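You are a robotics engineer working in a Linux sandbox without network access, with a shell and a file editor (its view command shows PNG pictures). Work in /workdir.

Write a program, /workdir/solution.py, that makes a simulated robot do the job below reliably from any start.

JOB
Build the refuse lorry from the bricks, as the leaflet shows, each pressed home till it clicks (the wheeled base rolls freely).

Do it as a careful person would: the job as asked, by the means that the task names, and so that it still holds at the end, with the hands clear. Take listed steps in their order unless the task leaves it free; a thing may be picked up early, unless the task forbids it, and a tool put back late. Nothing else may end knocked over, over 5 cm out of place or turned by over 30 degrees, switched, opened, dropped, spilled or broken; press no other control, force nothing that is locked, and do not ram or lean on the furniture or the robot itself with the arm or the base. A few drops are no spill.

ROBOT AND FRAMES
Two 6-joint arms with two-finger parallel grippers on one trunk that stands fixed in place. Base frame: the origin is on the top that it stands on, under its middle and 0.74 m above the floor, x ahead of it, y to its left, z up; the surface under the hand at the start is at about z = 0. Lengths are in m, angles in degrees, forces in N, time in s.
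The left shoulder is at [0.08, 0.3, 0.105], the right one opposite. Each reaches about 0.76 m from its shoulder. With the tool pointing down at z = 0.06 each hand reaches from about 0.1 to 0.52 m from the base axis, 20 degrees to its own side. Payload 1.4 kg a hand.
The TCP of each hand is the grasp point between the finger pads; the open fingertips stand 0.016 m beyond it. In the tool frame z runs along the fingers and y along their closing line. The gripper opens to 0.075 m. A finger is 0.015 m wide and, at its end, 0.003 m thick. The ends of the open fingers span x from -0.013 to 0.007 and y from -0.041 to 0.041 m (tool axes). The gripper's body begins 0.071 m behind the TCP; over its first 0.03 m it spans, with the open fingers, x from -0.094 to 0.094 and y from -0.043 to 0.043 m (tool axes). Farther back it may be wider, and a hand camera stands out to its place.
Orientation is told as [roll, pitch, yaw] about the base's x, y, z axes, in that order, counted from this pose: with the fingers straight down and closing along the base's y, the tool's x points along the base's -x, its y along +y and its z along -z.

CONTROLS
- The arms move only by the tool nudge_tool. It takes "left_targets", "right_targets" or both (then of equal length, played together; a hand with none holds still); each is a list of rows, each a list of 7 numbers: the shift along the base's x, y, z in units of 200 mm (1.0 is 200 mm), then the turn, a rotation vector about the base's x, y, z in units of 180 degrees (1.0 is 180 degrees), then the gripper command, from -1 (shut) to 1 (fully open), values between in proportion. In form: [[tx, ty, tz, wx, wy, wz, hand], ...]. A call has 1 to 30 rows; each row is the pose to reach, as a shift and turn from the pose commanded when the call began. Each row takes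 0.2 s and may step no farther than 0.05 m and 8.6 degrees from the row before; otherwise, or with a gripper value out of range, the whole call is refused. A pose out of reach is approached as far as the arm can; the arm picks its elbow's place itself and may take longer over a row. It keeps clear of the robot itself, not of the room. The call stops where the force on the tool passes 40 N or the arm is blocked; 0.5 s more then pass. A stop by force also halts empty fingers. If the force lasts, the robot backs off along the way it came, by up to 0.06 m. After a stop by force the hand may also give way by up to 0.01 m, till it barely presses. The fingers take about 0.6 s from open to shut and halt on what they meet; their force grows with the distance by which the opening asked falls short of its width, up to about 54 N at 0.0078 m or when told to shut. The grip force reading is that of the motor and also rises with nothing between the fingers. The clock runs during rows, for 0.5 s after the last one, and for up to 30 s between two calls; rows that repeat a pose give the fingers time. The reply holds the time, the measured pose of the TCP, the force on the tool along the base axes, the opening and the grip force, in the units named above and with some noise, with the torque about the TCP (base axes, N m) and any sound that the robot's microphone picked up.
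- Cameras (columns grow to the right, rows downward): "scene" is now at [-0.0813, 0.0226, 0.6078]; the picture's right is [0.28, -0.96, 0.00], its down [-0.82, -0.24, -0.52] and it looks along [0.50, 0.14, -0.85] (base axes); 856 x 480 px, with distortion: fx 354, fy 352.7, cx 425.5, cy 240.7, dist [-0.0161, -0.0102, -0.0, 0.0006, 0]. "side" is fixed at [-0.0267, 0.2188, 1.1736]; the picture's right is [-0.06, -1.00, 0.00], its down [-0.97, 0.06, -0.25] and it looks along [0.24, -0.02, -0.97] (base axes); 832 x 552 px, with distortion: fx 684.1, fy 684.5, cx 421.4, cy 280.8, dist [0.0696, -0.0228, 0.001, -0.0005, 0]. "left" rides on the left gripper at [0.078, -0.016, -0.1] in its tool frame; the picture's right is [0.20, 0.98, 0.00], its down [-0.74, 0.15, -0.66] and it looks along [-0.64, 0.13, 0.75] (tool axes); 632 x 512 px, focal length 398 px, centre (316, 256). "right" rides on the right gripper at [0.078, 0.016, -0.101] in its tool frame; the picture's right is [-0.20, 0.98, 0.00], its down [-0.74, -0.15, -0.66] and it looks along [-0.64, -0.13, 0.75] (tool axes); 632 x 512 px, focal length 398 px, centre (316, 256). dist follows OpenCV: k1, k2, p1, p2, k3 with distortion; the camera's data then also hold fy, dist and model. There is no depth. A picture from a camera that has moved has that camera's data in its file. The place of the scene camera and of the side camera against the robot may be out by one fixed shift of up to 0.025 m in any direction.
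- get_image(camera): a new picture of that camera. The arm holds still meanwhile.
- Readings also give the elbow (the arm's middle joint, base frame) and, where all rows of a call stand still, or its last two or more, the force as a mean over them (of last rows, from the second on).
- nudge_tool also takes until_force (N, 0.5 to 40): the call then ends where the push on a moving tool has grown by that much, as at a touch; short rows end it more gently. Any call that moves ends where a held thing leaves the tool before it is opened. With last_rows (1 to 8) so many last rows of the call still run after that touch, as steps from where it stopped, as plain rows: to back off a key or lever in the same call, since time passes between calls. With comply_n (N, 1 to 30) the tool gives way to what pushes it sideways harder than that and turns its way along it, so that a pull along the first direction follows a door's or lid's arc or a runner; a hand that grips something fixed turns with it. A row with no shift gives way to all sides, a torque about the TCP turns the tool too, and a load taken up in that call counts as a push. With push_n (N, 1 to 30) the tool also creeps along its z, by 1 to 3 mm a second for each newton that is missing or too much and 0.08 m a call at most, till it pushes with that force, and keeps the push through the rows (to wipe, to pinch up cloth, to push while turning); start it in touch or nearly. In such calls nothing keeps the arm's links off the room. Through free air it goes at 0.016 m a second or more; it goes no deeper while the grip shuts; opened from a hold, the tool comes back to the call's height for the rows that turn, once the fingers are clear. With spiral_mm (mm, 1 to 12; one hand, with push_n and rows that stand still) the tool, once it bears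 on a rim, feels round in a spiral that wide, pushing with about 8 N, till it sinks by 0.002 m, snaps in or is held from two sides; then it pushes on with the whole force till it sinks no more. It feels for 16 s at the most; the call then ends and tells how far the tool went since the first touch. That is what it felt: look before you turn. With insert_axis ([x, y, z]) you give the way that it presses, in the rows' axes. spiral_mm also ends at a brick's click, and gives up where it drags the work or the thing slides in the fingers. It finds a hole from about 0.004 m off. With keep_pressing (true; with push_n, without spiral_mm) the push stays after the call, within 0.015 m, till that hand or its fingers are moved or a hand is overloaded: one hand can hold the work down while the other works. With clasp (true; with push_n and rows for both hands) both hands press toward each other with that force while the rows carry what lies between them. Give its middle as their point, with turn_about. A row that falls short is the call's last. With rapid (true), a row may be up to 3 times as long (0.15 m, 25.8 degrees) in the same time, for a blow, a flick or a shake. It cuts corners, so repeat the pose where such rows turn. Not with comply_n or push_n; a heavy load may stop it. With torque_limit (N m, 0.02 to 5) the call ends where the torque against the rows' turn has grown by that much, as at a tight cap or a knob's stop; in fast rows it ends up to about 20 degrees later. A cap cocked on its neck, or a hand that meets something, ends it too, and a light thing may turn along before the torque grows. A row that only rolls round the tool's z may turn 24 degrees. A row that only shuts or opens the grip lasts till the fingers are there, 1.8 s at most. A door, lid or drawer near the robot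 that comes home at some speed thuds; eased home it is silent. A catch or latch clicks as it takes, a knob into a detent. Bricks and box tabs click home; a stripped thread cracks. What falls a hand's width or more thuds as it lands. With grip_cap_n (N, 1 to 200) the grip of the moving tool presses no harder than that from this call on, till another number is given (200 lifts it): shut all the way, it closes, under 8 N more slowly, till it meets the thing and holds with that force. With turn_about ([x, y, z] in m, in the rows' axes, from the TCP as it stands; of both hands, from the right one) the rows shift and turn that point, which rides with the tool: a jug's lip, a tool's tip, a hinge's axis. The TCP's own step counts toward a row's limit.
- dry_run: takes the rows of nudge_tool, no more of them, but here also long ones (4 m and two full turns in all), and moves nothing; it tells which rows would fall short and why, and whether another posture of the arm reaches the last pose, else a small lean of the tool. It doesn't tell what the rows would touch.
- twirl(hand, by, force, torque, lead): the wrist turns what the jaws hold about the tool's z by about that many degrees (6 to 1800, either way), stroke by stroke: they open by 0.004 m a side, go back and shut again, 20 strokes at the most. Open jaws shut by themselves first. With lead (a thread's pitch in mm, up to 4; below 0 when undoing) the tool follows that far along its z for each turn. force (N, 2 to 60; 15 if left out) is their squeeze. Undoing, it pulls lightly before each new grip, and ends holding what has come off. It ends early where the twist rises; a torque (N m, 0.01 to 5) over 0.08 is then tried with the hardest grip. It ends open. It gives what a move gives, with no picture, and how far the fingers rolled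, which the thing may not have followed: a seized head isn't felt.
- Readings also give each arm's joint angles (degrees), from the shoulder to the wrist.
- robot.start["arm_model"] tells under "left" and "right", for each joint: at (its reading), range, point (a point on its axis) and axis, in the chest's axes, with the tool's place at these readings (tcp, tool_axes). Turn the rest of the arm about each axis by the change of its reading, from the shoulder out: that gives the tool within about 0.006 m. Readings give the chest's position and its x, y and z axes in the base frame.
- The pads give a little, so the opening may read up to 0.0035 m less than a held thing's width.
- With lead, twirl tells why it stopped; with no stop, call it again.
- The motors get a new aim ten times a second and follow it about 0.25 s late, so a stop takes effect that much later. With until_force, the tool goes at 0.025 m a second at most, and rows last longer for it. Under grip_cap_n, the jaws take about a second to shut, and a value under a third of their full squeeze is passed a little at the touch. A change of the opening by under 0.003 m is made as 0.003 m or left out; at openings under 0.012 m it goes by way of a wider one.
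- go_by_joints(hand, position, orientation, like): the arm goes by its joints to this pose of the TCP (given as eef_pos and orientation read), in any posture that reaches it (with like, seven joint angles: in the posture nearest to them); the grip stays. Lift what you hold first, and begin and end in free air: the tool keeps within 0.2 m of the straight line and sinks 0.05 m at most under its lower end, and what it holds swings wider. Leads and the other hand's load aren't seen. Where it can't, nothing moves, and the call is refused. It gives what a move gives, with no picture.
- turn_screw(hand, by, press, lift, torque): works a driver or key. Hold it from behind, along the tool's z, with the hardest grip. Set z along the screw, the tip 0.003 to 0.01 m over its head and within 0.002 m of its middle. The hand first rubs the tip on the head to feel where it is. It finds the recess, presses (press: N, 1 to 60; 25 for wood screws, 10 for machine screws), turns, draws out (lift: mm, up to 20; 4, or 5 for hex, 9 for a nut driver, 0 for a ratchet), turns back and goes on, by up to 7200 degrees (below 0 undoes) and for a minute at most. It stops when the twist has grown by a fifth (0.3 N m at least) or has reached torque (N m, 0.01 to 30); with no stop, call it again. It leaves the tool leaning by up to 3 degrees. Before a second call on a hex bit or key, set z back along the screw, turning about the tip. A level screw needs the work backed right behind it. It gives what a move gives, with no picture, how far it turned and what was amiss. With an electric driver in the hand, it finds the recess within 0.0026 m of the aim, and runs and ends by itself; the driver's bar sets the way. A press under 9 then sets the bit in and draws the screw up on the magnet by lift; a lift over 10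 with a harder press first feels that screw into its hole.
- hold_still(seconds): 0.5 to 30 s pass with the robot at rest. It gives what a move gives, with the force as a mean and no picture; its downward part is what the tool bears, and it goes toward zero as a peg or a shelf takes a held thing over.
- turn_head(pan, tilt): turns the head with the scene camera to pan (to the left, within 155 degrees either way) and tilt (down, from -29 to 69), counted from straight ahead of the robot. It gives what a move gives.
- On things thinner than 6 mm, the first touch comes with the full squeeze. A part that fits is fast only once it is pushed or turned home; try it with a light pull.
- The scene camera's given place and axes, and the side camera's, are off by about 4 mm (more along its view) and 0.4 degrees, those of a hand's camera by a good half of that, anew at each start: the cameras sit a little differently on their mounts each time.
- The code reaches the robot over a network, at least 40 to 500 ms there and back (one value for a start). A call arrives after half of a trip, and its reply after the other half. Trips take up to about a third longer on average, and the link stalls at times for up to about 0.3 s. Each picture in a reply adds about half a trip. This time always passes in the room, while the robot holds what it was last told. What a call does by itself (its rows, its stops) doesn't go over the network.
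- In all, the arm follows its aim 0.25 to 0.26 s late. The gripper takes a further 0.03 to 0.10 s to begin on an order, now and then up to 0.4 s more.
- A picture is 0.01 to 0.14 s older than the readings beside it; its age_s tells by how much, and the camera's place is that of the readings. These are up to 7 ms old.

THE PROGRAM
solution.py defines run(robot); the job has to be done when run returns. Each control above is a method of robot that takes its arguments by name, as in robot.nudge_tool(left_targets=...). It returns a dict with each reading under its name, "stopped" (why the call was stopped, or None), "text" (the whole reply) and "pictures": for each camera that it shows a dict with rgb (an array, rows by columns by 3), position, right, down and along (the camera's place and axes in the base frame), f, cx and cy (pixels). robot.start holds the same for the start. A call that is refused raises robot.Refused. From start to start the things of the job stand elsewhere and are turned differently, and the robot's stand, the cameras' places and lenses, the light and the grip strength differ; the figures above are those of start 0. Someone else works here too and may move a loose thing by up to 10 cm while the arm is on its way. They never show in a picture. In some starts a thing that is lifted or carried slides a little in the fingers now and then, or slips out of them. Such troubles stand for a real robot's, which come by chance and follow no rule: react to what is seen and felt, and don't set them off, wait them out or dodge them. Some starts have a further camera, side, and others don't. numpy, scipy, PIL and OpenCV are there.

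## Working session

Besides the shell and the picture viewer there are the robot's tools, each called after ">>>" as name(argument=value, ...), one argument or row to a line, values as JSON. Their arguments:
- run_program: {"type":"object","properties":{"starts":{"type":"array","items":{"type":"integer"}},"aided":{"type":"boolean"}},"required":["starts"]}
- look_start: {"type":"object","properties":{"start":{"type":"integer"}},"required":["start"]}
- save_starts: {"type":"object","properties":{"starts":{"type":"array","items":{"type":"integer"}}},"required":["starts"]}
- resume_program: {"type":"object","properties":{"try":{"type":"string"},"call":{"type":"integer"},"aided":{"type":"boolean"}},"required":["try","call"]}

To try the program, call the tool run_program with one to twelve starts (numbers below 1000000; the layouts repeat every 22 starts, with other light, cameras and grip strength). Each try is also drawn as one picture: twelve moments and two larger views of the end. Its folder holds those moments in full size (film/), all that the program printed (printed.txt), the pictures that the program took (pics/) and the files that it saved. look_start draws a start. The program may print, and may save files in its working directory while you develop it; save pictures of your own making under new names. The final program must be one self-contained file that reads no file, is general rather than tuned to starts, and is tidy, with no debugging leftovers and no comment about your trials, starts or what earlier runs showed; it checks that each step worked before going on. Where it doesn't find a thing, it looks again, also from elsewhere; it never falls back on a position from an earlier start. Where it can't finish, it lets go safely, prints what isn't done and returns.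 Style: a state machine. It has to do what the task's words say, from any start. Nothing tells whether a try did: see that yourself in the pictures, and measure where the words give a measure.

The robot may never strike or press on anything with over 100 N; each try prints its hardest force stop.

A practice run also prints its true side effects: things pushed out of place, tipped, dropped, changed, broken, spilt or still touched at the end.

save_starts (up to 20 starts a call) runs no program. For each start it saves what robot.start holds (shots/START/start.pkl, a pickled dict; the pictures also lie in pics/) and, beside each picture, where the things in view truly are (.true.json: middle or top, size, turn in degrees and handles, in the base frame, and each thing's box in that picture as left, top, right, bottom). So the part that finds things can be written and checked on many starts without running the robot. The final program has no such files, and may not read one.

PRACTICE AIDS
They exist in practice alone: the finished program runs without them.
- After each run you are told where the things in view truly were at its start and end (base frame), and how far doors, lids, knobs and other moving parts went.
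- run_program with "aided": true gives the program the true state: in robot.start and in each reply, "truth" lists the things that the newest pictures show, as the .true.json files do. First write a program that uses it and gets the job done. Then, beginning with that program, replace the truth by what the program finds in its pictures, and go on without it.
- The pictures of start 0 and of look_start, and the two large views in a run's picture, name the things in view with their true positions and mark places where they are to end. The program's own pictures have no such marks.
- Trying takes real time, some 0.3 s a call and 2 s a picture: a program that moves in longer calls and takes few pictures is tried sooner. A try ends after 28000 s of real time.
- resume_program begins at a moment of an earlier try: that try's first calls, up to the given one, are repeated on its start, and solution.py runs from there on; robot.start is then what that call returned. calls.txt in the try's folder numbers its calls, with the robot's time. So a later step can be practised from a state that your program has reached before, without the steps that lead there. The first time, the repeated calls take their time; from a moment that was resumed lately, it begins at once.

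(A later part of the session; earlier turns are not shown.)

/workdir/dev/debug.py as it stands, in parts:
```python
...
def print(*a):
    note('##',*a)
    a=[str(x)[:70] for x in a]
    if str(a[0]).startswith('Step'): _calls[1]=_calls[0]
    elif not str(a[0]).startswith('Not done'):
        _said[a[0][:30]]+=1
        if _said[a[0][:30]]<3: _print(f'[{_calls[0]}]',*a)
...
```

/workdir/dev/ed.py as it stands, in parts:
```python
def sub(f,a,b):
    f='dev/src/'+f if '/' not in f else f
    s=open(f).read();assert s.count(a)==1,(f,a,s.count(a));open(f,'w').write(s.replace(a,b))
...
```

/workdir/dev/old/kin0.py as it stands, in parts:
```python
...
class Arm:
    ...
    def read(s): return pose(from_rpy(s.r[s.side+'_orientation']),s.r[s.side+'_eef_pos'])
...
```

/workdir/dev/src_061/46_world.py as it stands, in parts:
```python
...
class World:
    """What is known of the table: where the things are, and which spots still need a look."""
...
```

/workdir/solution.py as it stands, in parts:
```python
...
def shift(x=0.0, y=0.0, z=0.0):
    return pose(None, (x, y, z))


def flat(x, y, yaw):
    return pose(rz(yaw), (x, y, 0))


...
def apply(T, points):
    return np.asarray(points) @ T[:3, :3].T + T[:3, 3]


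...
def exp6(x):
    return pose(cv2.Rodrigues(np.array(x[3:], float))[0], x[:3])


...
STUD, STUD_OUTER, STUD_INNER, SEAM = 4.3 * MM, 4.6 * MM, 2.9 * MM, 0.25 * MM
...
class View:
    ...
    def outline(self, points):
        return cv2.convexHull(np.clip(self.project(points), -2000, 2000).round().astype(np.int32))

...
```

```bash
cd /workdir && grep -n "^class Job" solution.py && sed -n "$(grep -n '^class Job' solution.py | cut -d: -f1),+330p" solution.py
```

```text
2130:class Job:
class Job:
    """Each state is a method that does one step, checks it and returns the next state."""

    HOVER = STUD + 5 * MM
    TRIMS = np.array([(0, 0), (0, 0.3), (0.6, 0), (-0.5, 0), (0, 0), (0.6, -0.6), (1.2, 0.3), (0, 0.8)]) * MM
    STANDING = np.diag(np.square([0.9 * MM] * 3 + [0.9 * DEG] * 3))
    ON_STUDS = np.diag(np.square([0.3 * MM, 0.5 * MM, 1 * MM, 2 * DEG, 1 * DEG, 0.3 * DEG]))
    SEEN, PATIENCE = 0.55, 25

    def __init__(self, robot):
        self.robot, self.world = robot, World()
        self.arms = [Arm(robot, side, self.world) for side in ("left", "right")]
        self.arms[0].other, self.arms[1].other = self.arms[::-1]
        self.scouts, self.planner, self.lorry, self.errand = None, None, None, None
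        self.to_do = list(LEAFLET)
        self.site_ready = self.unchecked = self.may_be_laden = False
        self.setbacks = self.errands = self.presses = self.snags = self.bumps = 0
        self.stoop, self.spots, self.excused = 0.0, None, 0

    def run(self, state):
        while state is not None:
            try:
                state = state()
            except Exception as trouble:
                print(f"{state.__name__}: {trouble}")
                self.setbacks, self.bumps = self.setbacks + 1, self.bumps + isinstance(trouble, Bump)
                state = self.recover if self.setbacks < self.PATIENCE and self.bumps < 5 else self.give_up
        for slot in self.to_do:
            print(f"Not done: step {slot.step}, {slot.kind.name}.")
        if self.unheard() > 0:
            print(f"Not sure: {self.unheard()} of the parts built in gave no click.")

    # Getting to know the table.

    def view_room(self):
        for arm in self.arms:
            arm.follow(joint_path([arm.q, tucked(arm.q[0]), PARKED]))
        views = []
        for pan in (-35, 5, 45):
            self.robot.turn_head(pan=pan + 9 * (self.setbacks % 4), tilt=52 - 4 * (self.setbacks % 3))
            views.append(View(self.robot.get_image(camera="scene")["pictures"]["scene"]))
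        world = self.world
        world.room = Room(views, [arm.foot for arm in self.arms])
        bare = np.any([view.sample(~grown(~view.colours["table"], 2), world.cells) for view in views], axis=0)
        world.unseen = np.where(bare, 0.15, 1.0) * world.room.is_open(world.cells, 8 * MM)
        self.scouts = [Scout(arm) for arm in self.arms]
        return self.search

    def search(self):
        self.scouts.sort(key=lambda scout: scout.arm.is_parked())
        for _ in range(60):
            if self.world.perched() or not self.world.missing():
                self.may_be_laden = False
                return self.study_base if self.planner is None else self.decide
            if self.world.room.doubt > Room.SURE and len(self.world.things) > 14:
                self.world.room.register(self.world.things)
            (gain, q), (other_gain, other_q) = (scout.best() for scout in self.scouts)
            if other_gain > 4 * gain:
                self.scouts.reverse()
                gain, q = other_gain, other_q
            if gain < 0.3:
                if self.may_be_laden and self.site_ready and self.lorry in self.world.things:
                    return self.plan_tipping
                self.may_be_laden = True
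                self.world.doubt(np.zeros(3), 2.0)
                self.world.fallen.update(self.world.missing())
                continue
            self.scouts[0].visit(q)
        raise Trouble("not found: " + ", ".join(kind.name for kind in self.world.missing()))

    def study_base(self):
        """The arm nearer to the base builds; it looks at the base from all sides to learn its own errors."""
        self.lorry = self.world.all_of(BASE)[0]
        self.world.base_found = True
        arm = min(self.arms, key=lambda arm: np.linalg.norm(self.lorry.middle() - arm.foot))
        self.world.room.register(self.world.things)
        arm.other.park()
        for angles in ((0, -10, 0), (-50, -25, 15), (-95, -8, -15), (40, -30, -15), (95, -8, 15)):
            q = arm.vantage(self.lorry.middle() + DECK * UP, *angles)
            if q is not None and arm.reaches(q):
                self.world.survey(arm.look())
        self.planner = Planner(self.world, arm, self.lorry)
        return self.decide

    # Deciding what comes next.

    def decide(self):
        planner, self.errand, self.world.wary = self.planner, None, World.WARY
        if self.world.lost_lorry is not None:
            return self.search
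        if self.unchecked:
            return self.inspect
        if not self.world.perched():
            if self.site_ready and self.spots_to_tamp():
                return self.tamp
            if not self.to_do:
                return self.finish
            if self.world.missing():
                return self.search
        self.errands += 1
        if self.errands > 2 * self.PATIENCE or self.snags > 2:
            return self.give_up
        if self.world.perched():
            return self.choose_part
        if self.lorry.shape is BASE.shape and abs(planner.facing(self.lorry.spot())) > np.pi / 2:
            self.lorry.put(self.lorry.place() @ flat(0, 0, np.pi), Thing.LOOSE / 10)
        if self.site_ready and not (abs(planner.facing(self.lorry.spot())) < 35 * DEG
                                    and planner.serves(self.lorry.spot(), self.to_do[:1], -5 * MM)):
            self.site_ready, planner.site = False, None
        if not self.site_ready:
            return self.prepare_site
        planner.site = self.lorry.spot()
        return self.choose_part

    def choose_part(self):
        """A part that lies on other things goes first. If the lorry bars the way to a part, the lorry is moved."""
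        planner, things = self.planner, self.world.perched() or self.world.all_of(self.to_do[0].kind)
        self.errand = planner.fetch(things)
        if self.errand is not None:
            return self.reach
        planner.failures.clear()
        barred = next((thing for thing in planner.in_the_way(self.lorry.spot()) if thing in things), None)
        if barred is None:
            self.world.lose(things[0])
            raise Trouble(f"no hand can get at the {things[0].kind.name}")
        if barred.perched:
            return self.plan_tipping
        planner.site, self.site_ready = planner.choose_site(self.to_do, barred), False
        return self.decide

    def spots_to_tamp(self):
        """While a click is lacking, the open spots are tamped in turn: once, and twice more on the complete lorry."""
        self.excused = min(self.excused, max(self.unheard(), 0))
        if self.unheard() <= self.excused:
            self.spots = None
        elif self.spots is None:
            self.spots = self.open_spots() * (1 if self.to_do else 2)
        elif not self.spots:
            self.spots, self.excused = None, self.unheard()
        return self.spots

    def prepare_site(self):
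        planner = self.planner
        if planner.site is None:
            planner.site = planner.choose_site(self.to_do)
        for thing in planner.in_the_way(planner.site):
            self.errand = planner.first_errand([thing], (planner.put_aside,))
            if self.errand is not None:
                return self.reach
        miss = flat_terms(inv(planner.site) @ self.lorry.spot())
        if np.hypot(*miss[:2]) < 15 * MM and abs(miss[2]) < 10 * DEG:
            self.site_ready = True
            return self.decide
        self.errand = planner.shift_lorry(planner.site)
        if self.errand is None:
            planner.site = None
            raise Trouble("the lorry can't be brought to its site")
        return self.reach

    # Taking a thing and putting it down.

    def hover_pose(self):
        arm, thing, grasp = self.errand.arm, self.errand.thing, self.errand.grasp
        hover = arm.hover_for(thing.spot() @ grasp.tool, rise_over(thing, grasp), arm.balls(grasp.opening),
                              arm.obstacles(1 * MM, [thing], thing.perched))
        if hover is None:
            raise Trouble(f"the way to the {thing.kind.name} is no longer free")
        return hover

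    def confirm(self, arm, thing):
        """Looks again to make sure that the thing is still there, and tells how far off it was."""
        before = thing.middle()
        self.world.survey(arm.look())
        if thing not in self.world.things or thing.last_seen != self.world.looks:
            self.world.lose(thing)
            raise Trouble(f"the {thing.kind.name} is not where it was")
        return np.linalg.norm(thing.middle() - before)

    def reach(self):
        arm, thing, grasp = self.errand.arm, self.errand.thing, self.errand.grasp
        arm.other.park()
        arm.ask_gap(grasp.opening)
        hover = self.hover_pose()
        self.errand.aim = thing.spot() @ grasp.tool
        arm.travel(arm.readings(hover), arm.line(hover, shift(z=-4 * MM) @ self.errand.aim, 0.015))
        if self.confirm(arm, thing) > 15 * MM:
            return self.decide
        return self.descend if grasp.width else self.drag

    def drag(self):
        """Presses the shut fingers lightly on the thing, a little behind its middle, and draws it along the table."""
        arm, thing, grasp, spot = self.errand.arm, self.errand.thing, self.errand.grasp, self.errand.spot
        way = spot[:3, 3] - thing.middle()
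        self.planner.failures.append((arm.side, self.errand.aim))
        start = shift(*unit(way) * -3 * MM) @ thing.spot() @ grasp.tool
        end = shift(*way) @ start
        path = arm.line(arm.tool(), start, 0.008)
        arm.follow(path)
        arm.follow(path[-1:] * 4 + arm.line(start, end, 0.005), press=3.0)
        thing.put(shift(*way) @ thing.place(), Thing.LOOSE / 3)
        arm.rise(50 * MM)
        self.confirm(arm, thing)
        return self.decide

    def descend(self):
        """Stops just over the thing for a last look and a trim, then puts the fingers down beside it."""
        arm, thing, grasp = self.errand.arm, self.errand.thing, self.errand.grasp
        hover, goal = self.hover_pose(), thing.spot() @ grasp.tool
        back = (hover - goal)[:3, 3] / rise_over(thing, grasp)
        poised = shift(*back * (thing.top() + 6 * MM - grasp.tips))
        arm.glide(poised @ goal, 0.008)
        if self.confirm(arm, thing) > 8 * MM:
            arm.glide(hover)
            return self.decide
        goal = thing.spot() @ grasp.tool
        for _ in range(3):
            aside = log6(inv(poised @ goal) @ arm.tool())[1]
            if abs(aside) < 1.5 * MM:
                break
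            arm.flick(arm.correction(arm.tool(), arm.tool() @ shift(y=-aside))[1:])
        bent = (arm.q - arm.readings(poised @ goal)) * [1, 0, 0, 0, 1, 1]
        low = shift(z=-3 * MM if grasp.tips < 3 * MM else 0) @ goal
        arm.follow([q + bent for q in arm.line(poised @ goal, low, 0.005)])
        if (arm.tool() - goal)[2, 3] > (2.2 * MM if grasp.tips < 3 * MM else 5 * MM):
            raise Trouble(f"the fingers did not get down beside the {thing.kind.name}")
        return self.grip

    def grip(self):
        arm, thing, grasp = self.errand.arm, self.errand.thing, self.errand.grasp
        hover = self.hover_pose()
        arm.set_gap(0)
        if abs(arm.gap + 1.5 * MM - grasp.width) > 2.5 * MM:
            raise Trouble(f"the fingers closed to {arm.gap / MM:.0f} mm on the {thing.kind.name}")
        low, seat = arm.tool()[2, 3], inv(arm.tool()) @ thing.place()
        seat[1, 3] = 0
        try:
            arm.glide(hover, 0.012)
        except Trouble:
            if arm.tool()[2, 3] < low + 20 * MM:
                self.snags += 1
                raise Trouble(f"the {thing.kind.name} is stuck fast")
            arm.settle()
        arm.load, self.errand.aim, self.snags = Load(thing, seat), None, 0
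        self.world.things.remove(thing)
        thing.taken_from.append(thing.middle())
        fit = arm.look().load
        if fit.score < 0.45:
            raise Trouble(f"the {thing.kind.name} does not show in the hand")
        if self.errand.spot is None:
            return self.bring
        return self.tip_out if self.errand.to_tip else self.put_down

    def put_down(self):
        arm, thing, grasp, spot = self.errand.arm, self.errand.thing, self.errand.grasp, self.errand.spot

        def way():
            goal = self.planner.put_pose(arm, arm.load, grasp, spot)
            hover = arm.hover_for(goal, rise_over(thing, grasp), arm.balls(grasp.opening), arm.obstacles(3 * MM))
            if hover is None:
                raise Trouble(f"there is no room for the {thing.kind.name}")
            return goal, hover

        goal, hover = way()
        self.errand.aim = goal
        arm.travel(arm.readings(hover), arm.line(hover, shift(z=-4 * MM) @ goal, 0.015))
        self.world.survey(arm.look())
        goal, hover = way()
        near = between(goal, hover, 0.25)
        try:
            arm.follow(arm.line(arm.tool(), near, 0.012) + arm.line(near, shift(z=-2.5 * MM) @ goal, 0.004))
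        except Bump:
            arm.settle()
        place, early = arm.tool() @ arm.load.seat, (arm.tool() - goal)[2, 3] > 7 * MM
        if early and self.errand.may_be_fast:
            # The part was fast after all, and the lorry has come along.
            self.lorry.put(place @ inv(self.slot_goal()), Thing.LOOSE)
            self.world.forget(self.lorry)
            return self.release
        if early and not self.errand.balked:
            self.errand.balked = True
            raise Trouble(f"something lies under the {thing.kind.name}")
        arm.load = None
        self.world.things.append(thing)
        if grasp.rest is thing.rest:
            thing.put(place, Thing.LOOSE / 10)
        else:
            thing.lay(place)
        if early:
            self.world.lose(thing)
        arm.set_gap(grasp.opening)
        arm.glide(hover)
        self.world.survey(arm.look())
        return self.decide

    # Building a part in.

    def slot_goal(self):
        return self.to_do[0].pose_for(self.errand.arm.load.seat)

    def clear_height(self):
        return self.lorry.top() + 14 * MM - self.to_do[0].pose[2, 3]

    def tool_at(self, height):
        arm = self.errand.arm
        return arm.eased(self.lorry.place() @ shift(z=height) @ self.slot_goal() @ inv(arm.load.seat))

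    def sight_lorry(self, roam=2 * MM, strain=0.0):
        """A picture and the lorry's fit in it; strain allows for an arm that bends under load."""
        arm, world, lorry = self.planner.builder, self.world, self.lorry
        view = arm.look(lorry)
        fit = world.find_lorry(view, lorry, roam, strain)
        if roam > 5 * MM:
            fit = world.off_by_a_stud(view, lorry.shape, fit)
            if fit.score < self.SEEN:
                world.forget(lorry)
                raise Trouble("the lorry is not where it was")
        if not strain and fit.score > self.SEEN:
            world.estimate.loosen(lorry.index, Thing.LOOSE / 50)
            world.absorb(view, lorry, fit)
        return view, fit

    def bring(self):
        """Brings the part over its slot, clear above the lorry."""
        arm = self.errand.arm
        if self.world.lost_lorry is not None:
            raise Trouble("the lorry has gone from its place")
        for attempt in range(4):
            if not arm.load.sits_well():
                raise Trouble(f"the {self.to_do[0].kind.name} sits badly in the fingers")
            goal = arm.readings(self.tool_at(self.clear_height()))
            if attempt == 0:
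```

```bash
cd /workdir && sed -n "2461,2726p" solution.py; sed -n 1,30p solution.py; awk 'length>120 {print FILENAME":"NR": "length}' solution.py | tr '\n' ' '
```

```text
                arm.travel(goal)
            elif abs(goal - arm.readings(arm.tool()))[0] > 0.45 * DEG:
                arm.follow(joint_path([arm.q, goal]) + [goal])
            else:
                break
            self.sight_lorry(12 * MM)
        return self.lower

    def lower(self):
        """Comes down to just over the studs without swinging, the wrist bent a little to keep clear of a neighbour."""
        arm, slot = self.errand.arm, self.to_do[0]
        height = (inv(self.lorry.place()) @ arm.tool() @ arm.load.seat)[2, 3] - slot.pose[2, 3]
        end = self.tool_at(self.HOVER)
        path = [np.r_[arm.q[0], q[1:]] for q in arm.line(self.tool_at(min(height, self.clear_height())), end, 0.007)]
        aside = shift(*self.lorry.place()[:3, :3] @ slot.open_side() * 4 * MM)
        bend = arm.correction(arm.calibration.tool(path[-1], arm.slack) @ arm.load.seat, aside @ end @ arm.load.seat, path[-1])
        arm.follow([q + np.r_[0, 0, 0, bend[1:]] for q in path[:1] * 3 + path])
        arm.settle()
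        return self.align

    def align(self):
        """Steers the part by sight till the shoulder alone will bring it down on its studs."""
        arm, slot = self.errand.arm, self.to_do[0]
        outward, across = self.TRIMS[self.presses % len(self.TRIMS)]
        trim = slot.open_side() * 0.3 * MM + [outward * (np.sign(slot.pose[0, 3]) or 1), across, STUD]
        goal, levers = shift(*trim) @ self.slot_goal(), np.array([0.25, 0.18, 0.044])
        for attempt in range(22):
            view, fit = self.sight_lorry()
            if fit.score < self.SEEN or not arm.load.sits_well():
                break
            relative = inv(fit.seen) @ view.load.seen
            change = arm.correction(self.lorry.place() @ relative, self.lorry.place() @ goal)
            miss = np.abs(change[1:] * levers)
            if (relative - goal)[2, 3] < 1.2 * MM:
                arm.lift_a_little(3 * MM)
            elif miss.max() > (0.25 + 0.012 * attempt) * MM:
                arm.flick(change[1:] * (miss > 0.2 * MM))
            else:
                self.stoop = change[0]
                return self.press
        return self.start_over

    def press(self):
        """Sets the part on its studs, leans on it if they have entered, and makes sure by ear or by eye that it is down.

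        No picture is taken while the hand leans, since a click would go unheard meanwhile.
        """
        arm, slot, goal = self.errand.arm, self.to_do[0], self.slot_goal()
        self.presses += 1

        def offset():
            view, fit = self.sight_lorry(strain=1 * MM)
            relative = inv(fit.seen) @ view.load.seen
            miss = (relative - goal)[:3, 3] if fit.score > self.SEEN else np.full(3, np.inf)
            return miss, rotvec(relative[:3, :3] @ goal[:3, :3].T)[0]

        q = arm.touch_down(self.stoop)
        before, tilt = offset()
        entered = np.array([1.4, 0.8, 3.8 if slot.over_axle else 4.5]) + 0.15 * max(self.presses - 4, 0)
        if (np.abs(before) > entered * MM).any():
            return self.try_lifting
        point = apply(self.lorry.place(), goal[:3, 3] + slot.camera_side * slot.over_axle * 2.5 * MM)
        self.errand.may_be_fast = True
        try:
            arm.bear_down(q, point, 33, np.clip(1 * DEG - tilt, 1 * DEG, 2.6 * DEG) * slot.kind.length / (4 * PITCH))
            if self.unheard() >= 0:
                arm.send([arm.aim + arm.tipping(point) * 1 * DEG] * 5)
            arm.send([q, arm.q])
        except Trouble:
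            arm.settle()
        if self.unheard() < 0 or 2 * MM < (before - offset()[0])[2] < 6 * MM:
            return self.release
        return self.try_lifting

    def unheard(self):
        """How many more parts are built in than have clicked."""
        return len(self.built()) - self.world.clicks

    def try_lifting(self):
        """Lifts a part that may not have gone in; if the lorry comes along, it is fast after all."""
        arm, pressed = self.errand.arm, self.errand.arm.q
        arm.lift_a_little(6 * MM)
        view, staying = self.sight_lorry(strain=0.3 * MM)
        seen = view.load.seen @ inv(self.slot_goal())
        spread = np.diag(np.square([1 * MM] * 3 + [1 * DEG] * 3))
        hanging = view.fit(self.lorry.shape, view.slide(self.lorry.shape, seen, 6)[1], seen, spread)
        fit = max(staying, hanging, key=lambda fit: fit.score)
        rise = (inv(fit.seen) @ seen)[2, 3]
        if fit.score < self.SEEN:
            raise Trouble("the lorry has slipped from under the part")
        if rise < 2.5 * MM:
            arm.follow([pressed] * 3)
            return self.release
        self.errand.may_be_fast = False
        return self.align if self.presses % 4 else self.start_over

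    def start_over(self):
        """Takes the part back up, where it is in full view, for a fresh approach or a fresh grip."""
        arm = self.errand.arm
        arm.glide(self.tool_at(self.clear_height()))
        arm.load.reference = None
        self.setbacks += 1
        if self.setbacks % 2 == 0:
            raise Trouble(f"the {self.to_do[0].kind.name} will not go home")
        return self.bring

    def release(self):
        arm = self.errand.arm
        arm.load = None
        self.count_built(len(self.built()) + 1)
        arm.set_gap(self.errand.grasp.opening)
        arm.rise(max(self.lorry.top() + TIP + 16 * MM - arm.tool()[2, 3], 35 * MM))
        return self.decide

    def built(self):
        return LEAFLET[:len(LEAFLET) - len(self.to_do)]

    def count_built(self, count):
        """Notes that so many of the leaflet's parts are on the lorry."""
        self.unchecked, self.to_do = count > len(self.built()), LEAFLET[count:]
        self.lorry.shape = lorry_shape(count)
        self.world.stock = Counter([BASE] + [slot.kind for slot in self.to_do])

    def inspect(self):
        """Looks at the part just built in. One that has neither clicked nor shows in its place is looked for."""
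        arm, slot, world, lorry = self.planner.builder, self.built()[-1], self.world, self.lorry
        below = lorry_shape(len(self.built()) - 1)
        point = apply(lorry.place(), slot.pose[:3, 3] * [0.6, 0, 1] + slot.kind.height * UP)
        arm.other.park()
        for twist, pitch in itertools.product((0, 30, -30), (-20, -28, -12)):
            q = arm.vantage(point, twist, pitch)
            if q is not None and arm.reaches(q):
                break
        view = arm.look()
        seen = world.find_lorry(view, lorry, 8 * MM).seen
        fit = view.fit(below, seen, seen, self.STANDING, [solid.moved(seen @ slot.pose) for solid in slot.kind.shape.solids])
        screens = [solid.moved(fit.seen) for solid in below.solids]
        part = max((view.fit(slot.kind.shape, place, place, self.ON_STUDS, screens, (3, 3, 2, 2))
                    for place in (fit.seen @ slot.pose @ shift(z=proud * MM) for proud in (0, 1.5, 3))),
                   key=lambda found: found.score)
        if self.unheard() > 0 and fit.score < self.SEEN:
            world.forget(lorry)
            raise Trouble("the lorry is not where it was")
        world.estimate.loosen(lorry.index, Thing.LOOSE / 10)
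        if self.unheard() > 0 and part.score < 0.75 * fit.score:
            self.count_built(len(self.built()) - 1)
            world.fallen.add(slot.kind)
            world.doubt(lorry.middle(), 0.14)
            self.may_be_laden = True
            raise Trouble(f"the {slot.kind.name} is not in its place")
        self.unchecked = False
        self.setbacks = self.errands = self.presses = 0
        print(f"Step {slot.step}: the {slot.kind.name} is in its place.")
        world.survey(view)
        self.excused *= bool(self.to_do)
        return self.decide

    def open_spots(self):
        """The spots at which the shut fingers can get at the parts built so far, the latest first."""
        solids, balls = self.lorry.shape.solids, self.planner.builder.balls(0.0)

        def is_open(spot):
            fingers = apply(shift(z=5 * MM) @ spot, balls[:, :3])
            return all(solid.distance(apply(spot, TIP * UP)) > -1 * MM
                       and (solid.distance(fingers) > balls[:, 3] + 2.5 * MM).all() for solid in solids)

        return [spot for slot in self.built()[::-1] for spot in slot.thumb_poses() if is_open(spot)]

    def tamp(self):
        """Presses a spot of the lorry's top with the shut fingertips, which lays the parts under it flat."""
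        arm, lorry, spot = self.planner.builder, self.lorry, self.spots.pop(0)

        def tool_at(height):
            return arm.eased(lorry.place() @ shift(z=height) @ spot)

        clear = lorry.top() + TIP + 12 * MM - spot[2, 3]
        arm.other.park()
        arm.ask_gap(0)
        arm.travel(arm.readings(tool_at(clear)))
        self.sight_lorry(8 * MM)
        arm.follow(arm.line(arm.tool(), tool_at(clear), 0.01) + arm.line(tool_at(clear), tool_at(7 * MM), 0.008))
        arm.settle()
        for _ in range(4):
            change = arm.correction(arm.tool() @ shift(z=TIP), tool_at(0) @ shift(z=TIP))
            if np.abs(change[1:3] * [0.25, 0.18]).max() < 1.2 * MM:
                break
            arm.flick(change[1:] * [1, 1, 0])
        try:
            arm.bear_down(arm.touch_down(change[0]), apply(tool_at(0), TIP * UP), 32)
        finally:
            arm.send([arm.q] * 2)
            arm.rise(clear)
        return self.decide

    # Setbacks and the end.

    def recover(self):
        """Gets the hand clear; a thing that it still holds is put down, one that fell is looked for."""
        if self.errand is None:
            return self.view_room if self.scouts is None else self.search
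        arm, thing, grasp = self.errand.arm, self.errand.thing, self.errand.grasp
        if self.errand.aim is not None:
            self.planner.failures.append((arm.side, self.errand.aim))
        arm.settle()
        if arm.load is not None and abs(arm.gap - grasp.width) > 6 * MM:
            print(f"The {thing.kind.name} has fallen.")
            thing.put(arm.tool() @ arm.load.seat, Thing.LOOSE)
            self.world.lose(thing)
            self.may_be_laden = np.linalg.norm(thing.middle() - self.lorry.middle()) < 0.13
            arm.load = None
        if arm.load is None:
            arm.set_gap(grasp.opening)
        if arm.clearance(arm.q, arm.balls(), arm.obstacles(15 * MM)) < -5 * MM:
            arm.rise(max(self.lorry.top() + 14 * MM, 55 * MM) - arm.lowest(arm.tool(), arm.balls()))
        self.world.survey(arm.look())
        if arm.load is None:
            return self.decide
        spot = self.planner.spot_for(arm, arm.load, grasp, False)
        self.errand.spot = self.errand.spot if spot is None else spot
        if self.errand.spot is None:
            raise Trouble(f"there is nowhere to put the {thing.kind.name}")
        return self.put_down

    def plan_tipping(self):
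        """A fallen part that is not on the table may lie on the lorry, which is therefore taken up."""
        planner = self.planner
        self.errand = planner.first_errand([self.lorry], (lambda lorry: planner.shift_lorry(lorry.spot()),))
        if self.errand is None:
            self.may_be_laden = False
            raise Trouble("no hand can get at the lorry")
        self.errand.to_tip = True
        return self.reach

    def tip_out(self):
        """Tilts the lorry toward each end, so that a loose part slides off."""
        arm, self.may_be_laden = self.errand.arm, False
        for thing in self.world.perched():
            self.world.lose(thing)
        for way in (-1, 1):
            path = self.planner.tilting_path(way)
            arm.travel(path[0], path)
            self.world.doubt(arm.tool()[:3, 3], 0.16)
            arm.follow(path + path[-1:] * 5 + path[::-1])
            arm.look()
        return self.put_down

    def finish(self):
        for arm in self.arms:
            arm.park()
        self.world.listen(self.robot.hold_still(seconds=10))
        return self.tamp if self.spots_to_tamp() else None

    def give_up(self):
        """Sets down what a hand still holds and gets both hands clear, as far as each step can be made."""
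        for arm in self.arms:
            for step in (arm.settle, arm.set_down, arm.park):
                try:
                    step()
                except Exception as trouble:
                    print(f"give_up: {trouble}")
        return None


def run(robot):
    job = Job(robot)
    job.run(job.view_room)
"""Builds the refuse lorry of the leaflet from the loose bricks on the table."""
import itertools
from collections import Counter
from functools import cached_property, lru_cache

import cv2
import numpy as np
from scipy.linalg import block_diag
from scipy.spatial import ConvexHull
from scipy.spatial.transform import Rotation

MM = 0.001
DEG = np.pi / 180
UP = np.array([0.0, 0.0, 1.0])
DOWN = np.diag([-1.0, 1.0, -1.0])


# ---------------------------------------------------------------- geometry

def rx(a):
    c, s = np.cos(a), np.sin(a)
    return np.array([[1, 0, 0], [0, c, -s], [0, s, c]])


def ry(a):
    c, s = np.cos(a), np.sin(a)
    return np.array([[c, 0, s], [0, 1, 0], [-s, 0, c]])


def rz(a):
solution.py:652: 122 solution.py:653: 124 solution.py:662: 122 solution.py:882: 121 solution.py:985: 124 solution.py:992: 121 solution.py:1022: 122 solution.py:1038: 121 solution.py:1099: 123 solution.py:1110: 123 solution.py:1233: 129 solution.py:1265: 122 solution.py:1446: 121 solution.py:1462: 124 solution.py:1480: 122 solution.py:1532: 127 solution.py:1601: 121 solution.py:1635: 121 solution.py:1768: 121 solution.py:1882: 123 solution.py:2008: 129 solution.py:2091: 131 solution.py:2106: 122 solution.py:2117: 123 solution.py:2476: 127 solution.py:2504: 121 solution.py:2596: 125 
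```

```bash
cd /workdir && cp solution.py /tmp/before.py && for f in dev/src/*.py; do awk -v f=$(basename $f) 'length>120 && $0 !~ /note\(/ {print f":"NR":"$0}' $f; done
```

```text
40_kinematics.py:66:    end = [(7, 0, 16), (7, 3, 16), (-7.5, 0, 16), (-7.5, 3, 16), (7, 0.5, -15), (7, 7, -15), (-31, 1, -15), (-31, 4, -15)]
40_kinematics.py:67:    root = end[4:] + [(7, 3, -65), (7, 24, -65), (7, 24, -50), (-60, 3, -52), (-60, 12, -52), (-60, 3, -71), (-60, 20, -71)]
40_kinematics.py:76:        outline = np.array([(6.3, 6.2, -4.1), (6.3, 2.6, 15.9), (5.4, 0.1, 15.7), (-5.1, -0.1, 15.2), (-23.8, 0.3, -5.7)])
44_room.py:83:        side = [(-10 * MM, 0), (self.LEAFLET_DEPTH - 10 * MM, self.LEAFLET_HEIGHT), (0.3, self.LEAFLET_HEIGHT), (0.3, 0)]
46_world.py:85:        return cv2.fillConvexPoly(np.zeros_like(self.small), self.view.outline(apply(seen, hull)), 1, shift=2) & self.usable
46_world.py:92:        """The pose, in the camera's frame, of a hull that is shifted along the table till its outline is on the blob."""
46_world.py:122:            T = flat(0, 0, chance.uniform(0, 2 * np.pi)) @ exp6(np.r_[0, 0, 0, chance.uniform(-slant, slant, 2), 0]) @ lie
46_world.py:138:        starts = [start(kind.lies[i % 2 * chance.integers(len(kind.lies))], 36 * DEG * (i % 5 > 0)) for i in range(1600)]
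46_world.py:199:            rival = max((view.fit(shape, start, start, loose, screens, (3, 2)) for start in starts), key=lambda f: f.score)
46_world.py:210:        return max([fit] + [view.fit(lorry.shape, start, start, loose) for start in starts], key=lambda found: found.score)
46_world.py:333:        kinds = [kind for kind in KINDS if kind.colour == colour and self.stock[kind] and not (kind is BASE and self.base_found)]
46_world.py:365:        chosen = [poses[i] for i in np.argsort(-overlaps)[:12 * effort] if overlaps[i] > max(0.45, overlaps.max() - 0.12)]
50_arm.py:134:                view.screens.append(box_round(studs, np.array([STUD_OUTER, STUD_OUTER, STUD / 2])).moved(view.load.seen))
50_arm.py:150:        things = [(thing.bodies(), margin) if close else (thing.bulk(), margin + (4 * MM + wary / 2) * (thing.kind is BASE))
50_arm.py:168:        return np.r_[obstacles.clearances(np.r_[hand, link_balls(points, axes)]), (hand[:, 2] - hand[:, 3]).min() - floor,
50_arm.py:220:            yield from itertools.islice(filter(clear, (first + stops + last for stops in self.detours(first[-1], last[0]))), 2)
50_arm.py:290:            end = next(T for T in sinking if min(below.distance(apply(T, balls)).min(), apply(T, balls)[:, 2].min()) < 0)
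50_arm.py:324:                raise (Bump if "force" in why or "blocked" in why else Trouble)(f"the {self.side} arm fell short: {why}")
60_search.py:24:        return framed & (local[:, 2] > 0) & (np.linalg.norm(local, axis=1) < min(World.RANGE - 0.04, 2.2 * camera[2, 3]))
70_plans.py:73:    for pitch, roll, twist in itertools.product((30, 15, 0, -15, -30, -44, -57), range(-40, 41, 20), range(-110, 111, 55)):
70_plans.py:199:        return next((Errand(self.builder, thing, grasp) for grasp in self.usable(self.builder, thing, next_grasps(thing))), None)
70_plans.py:282:            return (len(self.in_the_way(spot)) + abs(self.facing(spot)) + 10 * abs(np.linalg.norm((spot[:3, 3] - foot)[:2]) - 0.31)
70_plans.py:297:        for grasp, turn in itertools.product(itertools.islice(self.usable(self.builder, lorry, grasps(lorry)), 6), turns):
70_plans.py:308:            level = arm.eased(flat(*cell[:2], bearing(cell - arm.foot) - np.pi / 2) @ shift(z=height) @ inv(arm.load.seat))
80_job.py:332:        self.scores = round(fit.score, 2), round(fit.share, 2), *((round(view.load.score, 2), round(view.load.share, 2)) if arm.load else ())
80_job.py:361:        bend = arm.correction(arm.calibration.tool(path[-1], arm.slack) @ arm.load.seat, aside @ end @ arm.load.seat, path[-1])
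80_job.py:390:        """Sets the part on its studs, leans on it if they have entered, and makes sure by ear or by eye that it is down.
80_job.py:485:        fit = view.fit(below, seen, seen, self.STANDING, [solid.moved(seen @ slot.pose) for solid in slot.kind.shape.solids])
```

```bash
cd /workdir && cat > /tmp/wrap.py <<'E'
import glob,os,re
breaks={
('40_kinematics.py',66):'(7, 0.5, -15)',
('40_kinematics.py',67):'(-60, 3, -52)',
('40_kinematics.py',76):'(-5.1, -0.1',
('44_room.py',83):'(0.3, self.LEAFLET_HEIGHT)',
('46_world.py',138):'for i in range(1600)',
('46_world.py',199):'key=lambda',
('46_world.py',210):'key=lambda',
('46_world.py',333):'if kind.colour',
('46_world.py',365):'if overlaps[i]',
('50_arm.py',134):'np.array([STUD_OUTER',
('50_arm.py',150):'else (thing.bulk',
('50_arm.py',168):'(hand[:, 2] - hand',
('50_arm.py',220):'for stops in',
('50_arm.py',290):'if min(below',
('70_plans.py',73):'range(-110',
('70_plans.py',199):'for grasp in',
('70_plans.py',282):'+ 10 * abs',
('70_plans.py',297):'turns):',
('70_plans.py',308):'@ shift(z=height)',
('80_job.py',361):'aside @ end',
('80_job.py',485):'[solid.moved',
}
by={}
for (f,n),s in breaks.items(): by.setdefault(f,[]).append((n,s))
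for f,l in by.items():
    p='dev/src/'+f; L=open(p).read().split('\n')
    for n,s in sorted(l,reverse=True):
        line=L[n-1]; i=line.index(s); st=[]
        for k,c in enumerate(line[:i]):
            if c in '([{': st.append(k)
            elif c in ')]}': st.pop()
        L[n-1:n]=[line[:i].rstrip(),' '*(st[-1]+1)+line[i:]]
    open(p,'w').write('\n'.join(L))
E
python3 /tmp/wrap.py && python3 dev/build.py && python3 - <<'E'
import ast
a=ast.dump(ast.parse(open('/tmp/before.py').read())); b=ast.dump(ast.parse(open('/workdir/solution.py').read()))
print('same AST',a==b)
E
for f in dev/src/*.py; do awk -v f=$(basename $f) 'length>120 && $0 !~ /note\(|self.scores/ {print f":"NR":"$0}' $f; done; sed -n 80,86p dev/src/46_world.py; sed -n 118,124p dev/src/46_world.py; grep -n -B4 -A2 "arm fell short" dev/src/50_arm.py; sed -n 18,25p dev/src/60_search.py
```

```text
same AST True
46_world.py:85:        return cv2.fillConvexPoly(np.zeros_like(self.small), self.view.outline(apply(seen, hull)), 1, shift=2) & self.usable
46_world.py:92:        """The pose, in the camera's frame, of a hull that is shifted along the table till its outline is on the blob."""
46_world.py:122:            T = flat(0, 0, chance.uniform(0, 2 * np.pi)) @ exp6(np.r_[0, 0, 0, chance.uniform(-slant, slant, 2), 0]) @ lie
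50_arm.py:329:                raise (Bump if "force" in why or "blocked" in why else Trouble)(f"the {self.side} arm fell short: {why}")
60_search.py:24:        return framed & (local[:, 2] > 0) & (np.linalg.norm(local, axis=1) < min(World.RANGE - 0.04, 2.2 * camera[2, 3]))
80_job.py:391:        """Sets the part on its studs, leans on it if they have entered, and makes sure by ear or by eye that it is down.
    def measure(small):
        moments = cv2.moments(small)
        return 4 * np.array([moments["m10"], moments["m01"]]) / max(moments["m00"], 1), moments["m00"]

    def drawn(self, hull, seen):
        return cv2.fillConvexPoly(np.zeros_like(self.small), self.view.outline(apply(seen, hull)), 1, shift=2) & self.usable

        view, shape, hull, chance = self.view, kind.shape, kind.shape.hull(), np.random.default_rng(self.mask.sum())
        loose = np.diag(np.square([8 * MM] * 3 + [12 * DEG] * 3))

        def start(lie, slant):
            T = flat(0, 0, chance.uniform(0, 2 * np.pi)) @ exp6(np.r_[0, 0, 0, chance.uniform(-slant, slant, 2), 0]) @ lie
            return self.hung_over(hull, T[:3, :3], ceiling)

325-            self.aim, steps = steps[count - 1], steps[count:]
326-            if reply["stopped"] or "out of reach" in reply["text"]:
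327-                self.aim = self.q.copy()
328-                why = reply["stopped"] or "out of reach"
329:                raise (Bump if "force" in why or "blocked" in why else Trouble)(f"the {self.side} arm fell short: {why}")
330-
331-    def follow(self, path, press=0.0):

    def covers(self, q, cells):
        camera = self.arm.calibration.tool(q) @ self.arm.calibration.mount()
        local = apply(inv(camera), cells)
        across, down = np.abs(local[:, 0]) / local[:, 2], local[:, 1] / local[:, 2]
        framed = (across < 0.62) & (down > -0.48) & ((down < -0.15) | (across < 0.13) & (down < 0.2))
        return framed & (local[:, 2] > 0) & (np.linalg.norm(local, axis=1) < min(World.RANGE - 0.04, 2.2 * camera[2, 3]))
```

```bash
cd /workdir && python3 - <<'E'
import sys
sys.path.insert(0,'dev')
from ed import sub
sub('46_world.py','        return cv2.fillConvexPoly(np.zeros_like(self.small), self.view.outline(apply(seen, hull)), 1, shift=2) & self.usable',
'        outline = self.view.outline(apply(seen, hull))\n        return cv2.fillConvexPoly(np.zeros_like(self.small), outline, 1, shift=2) & self.usable')
sub('46_world.py','"""The pose, in the camera\'s frame, of a hull that is shifted along the table till its outline is on the blob."""',
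'"""The pose, in the camera\'s frame, of a hull shifted along the table till its outline is on the blob."""')
sub('46_world.py','            T = flat(0, 0, chance.uniform(0, 2 * np.pi)) @ exp6(np.r_[0, 0, 0, chance.uniform(-slant, slant, 2), 0]) @ lie',
'            turn = flat(0, 0, chance.uniform(0, 2 * np.pi))\n            T = turn @ exp6(np.r_[0, 0, 0, chance.uniform(-slant, slant, 2), 0]) @ lie')
sub('50_arm.py','                raise (Bump if "force" in why or "blocked" in why else Trouble)(f"the {self.side} arm fell short: {why}")',
'                trouble = Bump if "force" in why or "blocked" in why else Trouble\n                raise trouble(f"the {self.side} arm fell short: {why}")')
sub('60_search.py','        return framed & (local[:, 2] > 0) & (np.linalg.norm(local, axis=1) < min(World.RANGE - 0.04, 2.2 * camera[2, 3]))',
'        near = np.linalg.norm(local, axis=1) < min(World.RANGE - 0.04, 2.2 * camera[2, 3])\n        return framed & near & (local[:, 2] > 0)')
sub('80_job.py','"""Sets the part on its studs, leans on it if they have entered, and makes sure by ear or by eye that it is down.',
'"""Sets the part on its studs, leans on it if they have entered, and checks by ear or eye that it is down.')
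E
python3 dev/build.py && python3 -m py_compile solution.py && awk 'length>120' solution.py | wc -l && python3 /tmp/unused.py && grep -n "#" solution.py | head -40; cp -r dev/src dev/src_062; python3 -c "print([(s,s%22) for s in range(400,424)])"
```

```text
0
[]
18:# ---------------------------------------------------------------- geometry
153:# ---------------------------------------------------------------- the parts and the leaflet's steps
357:# The cab is at +x and the building arm at -y.
379:# ---------------------------------------------------------------- fitting shapes to pictures
459:            # Under a green cast the walls are among the samples too; the table is the greener part.
589:# ---------------------------------------------------------------- the arm's kinematics, bulk and calibration
591:# Joints: swing, shoulder, elbow, wrist pitch, wrist roll, twist.
592:# At zero the upper arm is upright, the forearm level and the tool points down.
743:        # The TCP itself is read nearly right in the first pose, which ties the shift to the joints' errors.
805:# ---------------------------------------------------------------- the room
907:# ---------------------------------------------------------------- the things on the table
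1075:        # The swing's slope is taken at a fixed point, or the filter would think it can tell the swing's offset.
1326:# ---------------------------------------------------------------- one arm
1438:        # The camera's stated place tells the joints more finely than the readings do, but a little askew.
1461:    # Keeping clear of things.
1623:    # Moving.
1764:# ---------------------------------------------------------------- searching the table
1830:# ---------------------------------------------------------------- planning where to grip and where to put down
1884:    # A sloped brick cannot stand on its low side: from its slanted face it is turned on till it sinks upright.
2052:        # A tall, slim part would topple if it were drawn broadside.
2076:    # The building site.
2151:# ---------------------------------------------------------------- the job, as a state machine
2185:    # Getting to know the table.
2237:    # Deciding what comes next.
2312:    # Taking a thing and putting it down.
2427:            # The part was fast after all, and the lorry has come along.
2447:    # Building a part in.
2680:    # Setbacks and the end.
[(400, 4), (401, 5), (402, 6), (403, 7), (404, 8), (405, 9), (406, 10), (407, 11), (408, 12), (409, 13), (410, 14), (411, 15), (412, 16), (413, 17), (414, 18), (415, 19), (416, 20), (417, 21), (418, 0), (419, 1), (420, 2), (421, 3), (422, 4), (423, 5)]
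```

>>> run_program(
  starts=[400,401,402,403,404,405,406,407,408,409,410,411],
)

```text
start 400: the program ran to its end; ended at 1410 s after 942 calls; force stops 0; side effects: none; picture: runs/062_start400/film.png
truly, at the start (base frame, m): dark grey wheeled base middle [0.406, 0.267, 0.018], turned -41.0 degrees; green two-by-four brick middle [0.312, 0.398, 0.012], turned -14.0 degrees; green two-by-four brick middle [0.083, 0.035, 0.012], turned -75.0 degrees; black two-by-four building plate middle [0.389, -0.093, 0.005], turned 9.0 degrees; black two-by-four building plate middle [0.324, -0.205, 0.005], turned 116.0 degrees; orange two-by-four brick middle [0.429, 0.142, 0.012], turned 149.0 degrees; white two-by-four building plate middle [0.314, 0.619, 0.005], turned 136.0 degrees; white two-by-four building plate middle [0.228, 0.471, 0.005], turned 151.0 degrees; green two-by-four brick middle [0.593, 0.564, 0.012], turned -44.0 degrees; green two-by-four brick middle [0.455, 0.417, 0.012], turned 80.0 degrees; green two-by-four sloped brick middle [0.233, 0.278, 0.012], turned 112.0 degrees; green two-by-four brick middle [0.307, -0.016, 0.012], turned -139.0 degrees; orange one-by-four brick middle [0.317, 0.499, 0.012], turned -17.0 degrees; orange one-by-four brick middle [0.231, 0.738, 0.012], turned 112.0 degrees; white one-by-four window frame middle [0.388, 0.577, 0.021], turned 87.0 degrees; grey two-by-four building tile middle [0.317, 0.127, 0.003], turned 11.0 degrees
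truly, at the end (base frame, m): dark grey wheeled base middle [0.357, 0.272, 0.018], turned -85.0 degrees; green two-by-four brick middle [0.341, 0.27, 0.044], turned -85.0 degrees; green two-by-four brick middle [0.358, 0.256, 0.089], turned 5.0 degrees; black two-by-four building plate middle [0.352, 0.319, 0.037], turned -175.0 degrees; black two-by-four building plate middle [0.361, 0.224, 0.037], turned -175.0 degrees; orange two-by-four brick middle [0.361, 0.224, 0.05], turned -175.0 degrees; white two-by-four building plate middle [0.355, 0.288, 0.057], turned 5.0 degrees; white two-by-four building plate middle [0.358, 0.256, 0.057], turned 5.0 degrees; green two-by-four brick middle [0.373, 0.273, 0.069], turned -85.0 degrees; green two-by-four brick middle [0.373, 0.273, 0.044], turned 95.0 degrees; green two-by-four sloped brick middle [0.355, 0.288, 0.089], turned 95.0 degrees; green two-by-four brick middle [0.341, 0.27, 0.069], turned -85.0 degrees; orange one-by-four brick middle [0.361, 0.232, 0.069], turned -174.0 degrees; orange one-by-four brick middle [0.361, 0.232, 0.089], turned 5.0 degrees; white one-by-four window frame middle [0.362, 0.216, 0.079], turned -175.0 degrees; grey two-by-four building tile middle [0.358, 0.256, 0.099], turned 5.0 degrees
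Step 2: the green 2x4 brick is in its place.
Step 2: the green 2x4 brick is in its place.
reach: the black plate is not where it was
Step 3: the black plate is in its place.
Step 3: the black plate is in its place.
Step 4: the orange 2x4 brick is in its place.
Step 4: the white plate is in its place.
Step 4: the white plate is in its place.
Step 5: the green 2x4 brick is in its place.
Step 5: the green 2x4 brick is in its place.
Step 6: the green sloped brick is in its place.
Step 6: the green 2x4 brick is in its place.
Step 7: the orange 1x4 brick is in its place.
Step 7: the orange 1x4 brick is in its place.
Step 7: the window frame is in its place.
Step 8: the grey tile is in its place.
Step 8: the orange plate is in its place.
Step 9: the blue 2x2 brick is in its place.
Step 9: the blue 2x2 brick is in its place.
Step 10: the yellow tile is in its place.
Step 10: the yellow round brick is in its place.

start 401: the program ran to its end; ended at 1484 s after 907 calls; force stops 0; side effects: none; picture: runs/062_start401/film.png
truly, at the start (base frame, m): dark grey wheeled base middle [0.412, 0.237, 0.018], turned 128.0 degrees; green two-by-four brick middle [0.375, 0.608, 0.012], turned 144.0 degrees; green two-by-four brick middle [0.461, 0.086, 0.012], turned -149.0 degrees; black two-by-four building plate middle [0.366, 0.081, 0.005], turned -17.0 degrees; black two-by-four building plate middle [0.28, -0.095, 0.005], turned -63.0 degrees; orange two-by-four brick middle [0.459, -0.067, 0.012], turned 56.0 degrees; white two-by-four building plate middle [0.161, 0.427, 0.005], turned -174.0 degrees; white two-by-four building plate middle [0.489, 0.366, 0.005], turned 102.0 degrees; green two-by-four brick middle [0.474, 0.511, 0.012],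 turned 151.0 degrees; green two-by-four brick middle [0.245, 0.395, 0.012], turned 83.0 degrees; green two-by-four sloped brick middle [0.163, -0.073, 0.012], turned -64.0 degrees; green two-by-four brick middle [0.278, 0.265, 0.012], turned 76.0 degrees; orange one-by-four brick middle [0.09, 0.493, 0.012], turned 42.0 degrees; orange one-by-four brick middle [0.24, 0.184, 0.012], turned 153.0 degrees; white one-by-four window frame middle [0.515, 0.649, 0.021], turned 76.0 degrees; grey two-by-four building tile middle [0.394, 0.773, 0.003], turned -86.0 degrees
truly, at the end (base frame, m): dark grey wheeled base middle [0.389, 0.239, 0.018], turned 78.0 degrees; green two-by-four brick middle [0.385, 0.224, 0.089], turned 168.0 degrees; green two-by-four brick middle [0.373, 0.243, 0.069], turned -102.0 degrees; black two-by-four building plate middle [0.399, 0.286, 0.037], turned 168.0 degrees; black two-by-four building plate middle [0.378, 0.192, 0.037], turned -12.0 degrees; orange two-by-four brick middle [0.378, 0.193, 0.05], turned -12.0 degrees; white two-by-four building plate middle [0.385, 0.224, 0.057], turned -12.0 degrees; white two-by-four building plate middle [0.392, 0.255, 0.057], turned -12.0 degrees; green two-by-four brick middle [0.404, 0.236, 0.069], turned 78.0 degrees; green two-by-four brick middle [0.404, 0.236, 0.044], turned 78.0 degrees; green two-by-four sloped brick middle [0.392, 0.255, 0.089], turned 78.0 degrees; green two-by-four brick middle [0.373, 0.243, 0.044], turned 78.0 degrees; orange one-by-four brick middle [0.38, 0.201, 0.089], turned 168.0 degrees; orange one-by-four brick middle [0.38, 0.2, 0.069], turned 168.0 degrees; white one-by-four window frame middle [0.377, 0.185, 0.079], turned 168.0 degrees; grey two-by-four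 building tile middle [0.385, 0.224, 0.099], turned -12.0 degrees
Step 2: the green 2x4 brick is in its place.
Step 2: the green 2x4 brick is in its place.
Step 3: the black plate is in its place.
Step 3: the black plate is in its place.
Step 4: the orange 2x4 brick is in its place.
Step 4: the white plate is in its place.
Step 4: the white plate is in its place.
Step 5: the green 2x4 brick is in its place.
Step 5: the green 2x4 brick is in its place.
Step 6: the green sloped brick is in its place.
Step 6: the green 2x4 brick is in its place.
bring: the orange 1x4 brick sits badly in the fingers
Step 7: the orange 1x4 brick is in its place.
Step 7: the orange 1x4 brick is in its place.
Step 7: the window frame is in its place.
descend: the fingers did not get down beside the grey tile
Step 8: the grey tile is in its place.
Step 8: the orange plate is in its place.
Step 9: the blue 2x2 brick is in its place.
Step 9: the blue 2x2 brick is in its place.
Step 10: the yellow tile is in its place.
Step 10: the yellow round brick is in its place.

start 402: the program ran to its end; ended at 1680 s after 954 calls; force stops 0; side effects: none; picture: runs/062_start402/film.png
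truly, at the start (base frame, m): dark grey wheeled base middle [0.322, 0.168, 0.018], turned 0.0 degrees; green two-by-four brick middle [0.341, 0.502, 0.012], turned -50.0 degrees; green two-by-four brick middle [0.142, 0.224, 0.012], turned 33.0 degrees; black two-by-four building plate middle [0.322, -0.238, 0.005], turned -22.0 degrees; black two-by-four building plate middle [0.25, -0.005, 0.005], turned -66.0 degrees; orange two-by-four brick middle [0.144, -0.114, 0.012], turned 29.0 degrees; white two-by-four building plate middle [0.117, 0.432, 0.005], turned 102.0 degrees; white two-by-four building plate middle [0.156, 0.588, 0.005], turned 139.0 degrees; green two-by-four brick middle [0.251, 0.702, 0.012], turned 62.0 degrees; green two-by-four brick middle [0.297, 0.59, 0.012], turned -77.0 degrees; green two-by-four sloped brick middle [0.185, 0.103, 0.012], turned -131.0 degrees; green two-by-four brick middle [0.235, -0.246, 0.012], turned 47.0 degrees; orange one-by-four brick middle [0.228, 0.492, 0.012], turned -34.0 degrees; orange one-by-four brick middle [0.33, 0.304, 0.012], turned -162.0 degrees; white one-by-four window frame middle [0.231, 0.404, 0.021], turned -90.0 degrees; grey two-by-four building tile middle [0.354, 0.416, 0.003], turned -124.0 degrees
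truly, at the end (base frame, m): dark grey wheeled base middle [0.364, 0.207, 0.018], turned 71.0 degrees; green two-by-four brick middle [0.349, 0.212, 0.044], turned -109.0 degrees; green two-by-four brick middle [0.379, 0.202, 0.069], turned 71.0 degrees; black two-by-four building plate middle [0.349, 0.162, 0.037], turned -19.0 degrees; black two-by-four building plate middle [0.359, 0.192, 0.057], turned -19.0 degrees; orange two-by-four brick middle [0.349, 0.162, 0.05], turned -19.0 degrees; white two-by-four building plate middle [0.38, 0.253, 0.037], turned 161.0 degrees; white two-by-four building plate middle [0.37, 0.222, 0.057], turned 161.0 degrees; green two-by-four brick middle [0.349, 0.212, 0.069], turned 71.0 degrees; green two-by-four brick middle [0.379, 0.202, 0.044], turned -109.0 degrees; green two-by-four sloped brick middle [0.37, 0.222, 0.089], turned 71.0 degrees; green two-by-four brick middle [0.359, 0.192, 0.089], turned -19.0 degrees; orange one-by-four brick middle [0.351, 0.169, 0.069], turned 161.0 degrees; orange one-by-four brick middle [0.351, 0.169, 0.089], turned -19.0 degrees; white one-by-four window frame middle [0.346, 0.154, 0.079], turned 161.0 degrees; grey two-by-four building tile middle [0.359, 0.192, 0.099], turned 161.0 degrees
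Step 2: the green 2x4 brick is in its place.
Step 2: the green 2x4 brick is in its place.
Step 3: the black plate is in its place.
Step 3: the black plate is in its place.
descend: the orange 2x4 brick is not where it was
Step 4: the orange 2x4 brick is in its place.
Step 4: the white plate is in its place.
Step 4: the white plate is in its place.
Step 5: the green 2x4 brick is in its place.
reach: the left arm has no free way
Step 5: the green 2x4 brick is in its place.
Step 6: the green sloped brick is in its place.
Step 6: the green 2x4 brick is in its place.
Step 7: the orange 1x4 brick is in its place.
Step 7: the orange 1x4 brick is in its place.
Step 7: the window frame is in its place.
Step 8: the grey tile is in its place.
Step 8: the orange plate is in its place.
Step 9: the blue 2x2 brick is in its place.
Step 9: the blue 2x2 brick is in its place.
Step 10: the yellow tile is in its place.
Step 10: the yellow round brick is in its place.

start 403: the program ran to its end; ended at 1303 s after 872 calls; force stops 0; side effects: none; picture: runs/062_start403/film.png
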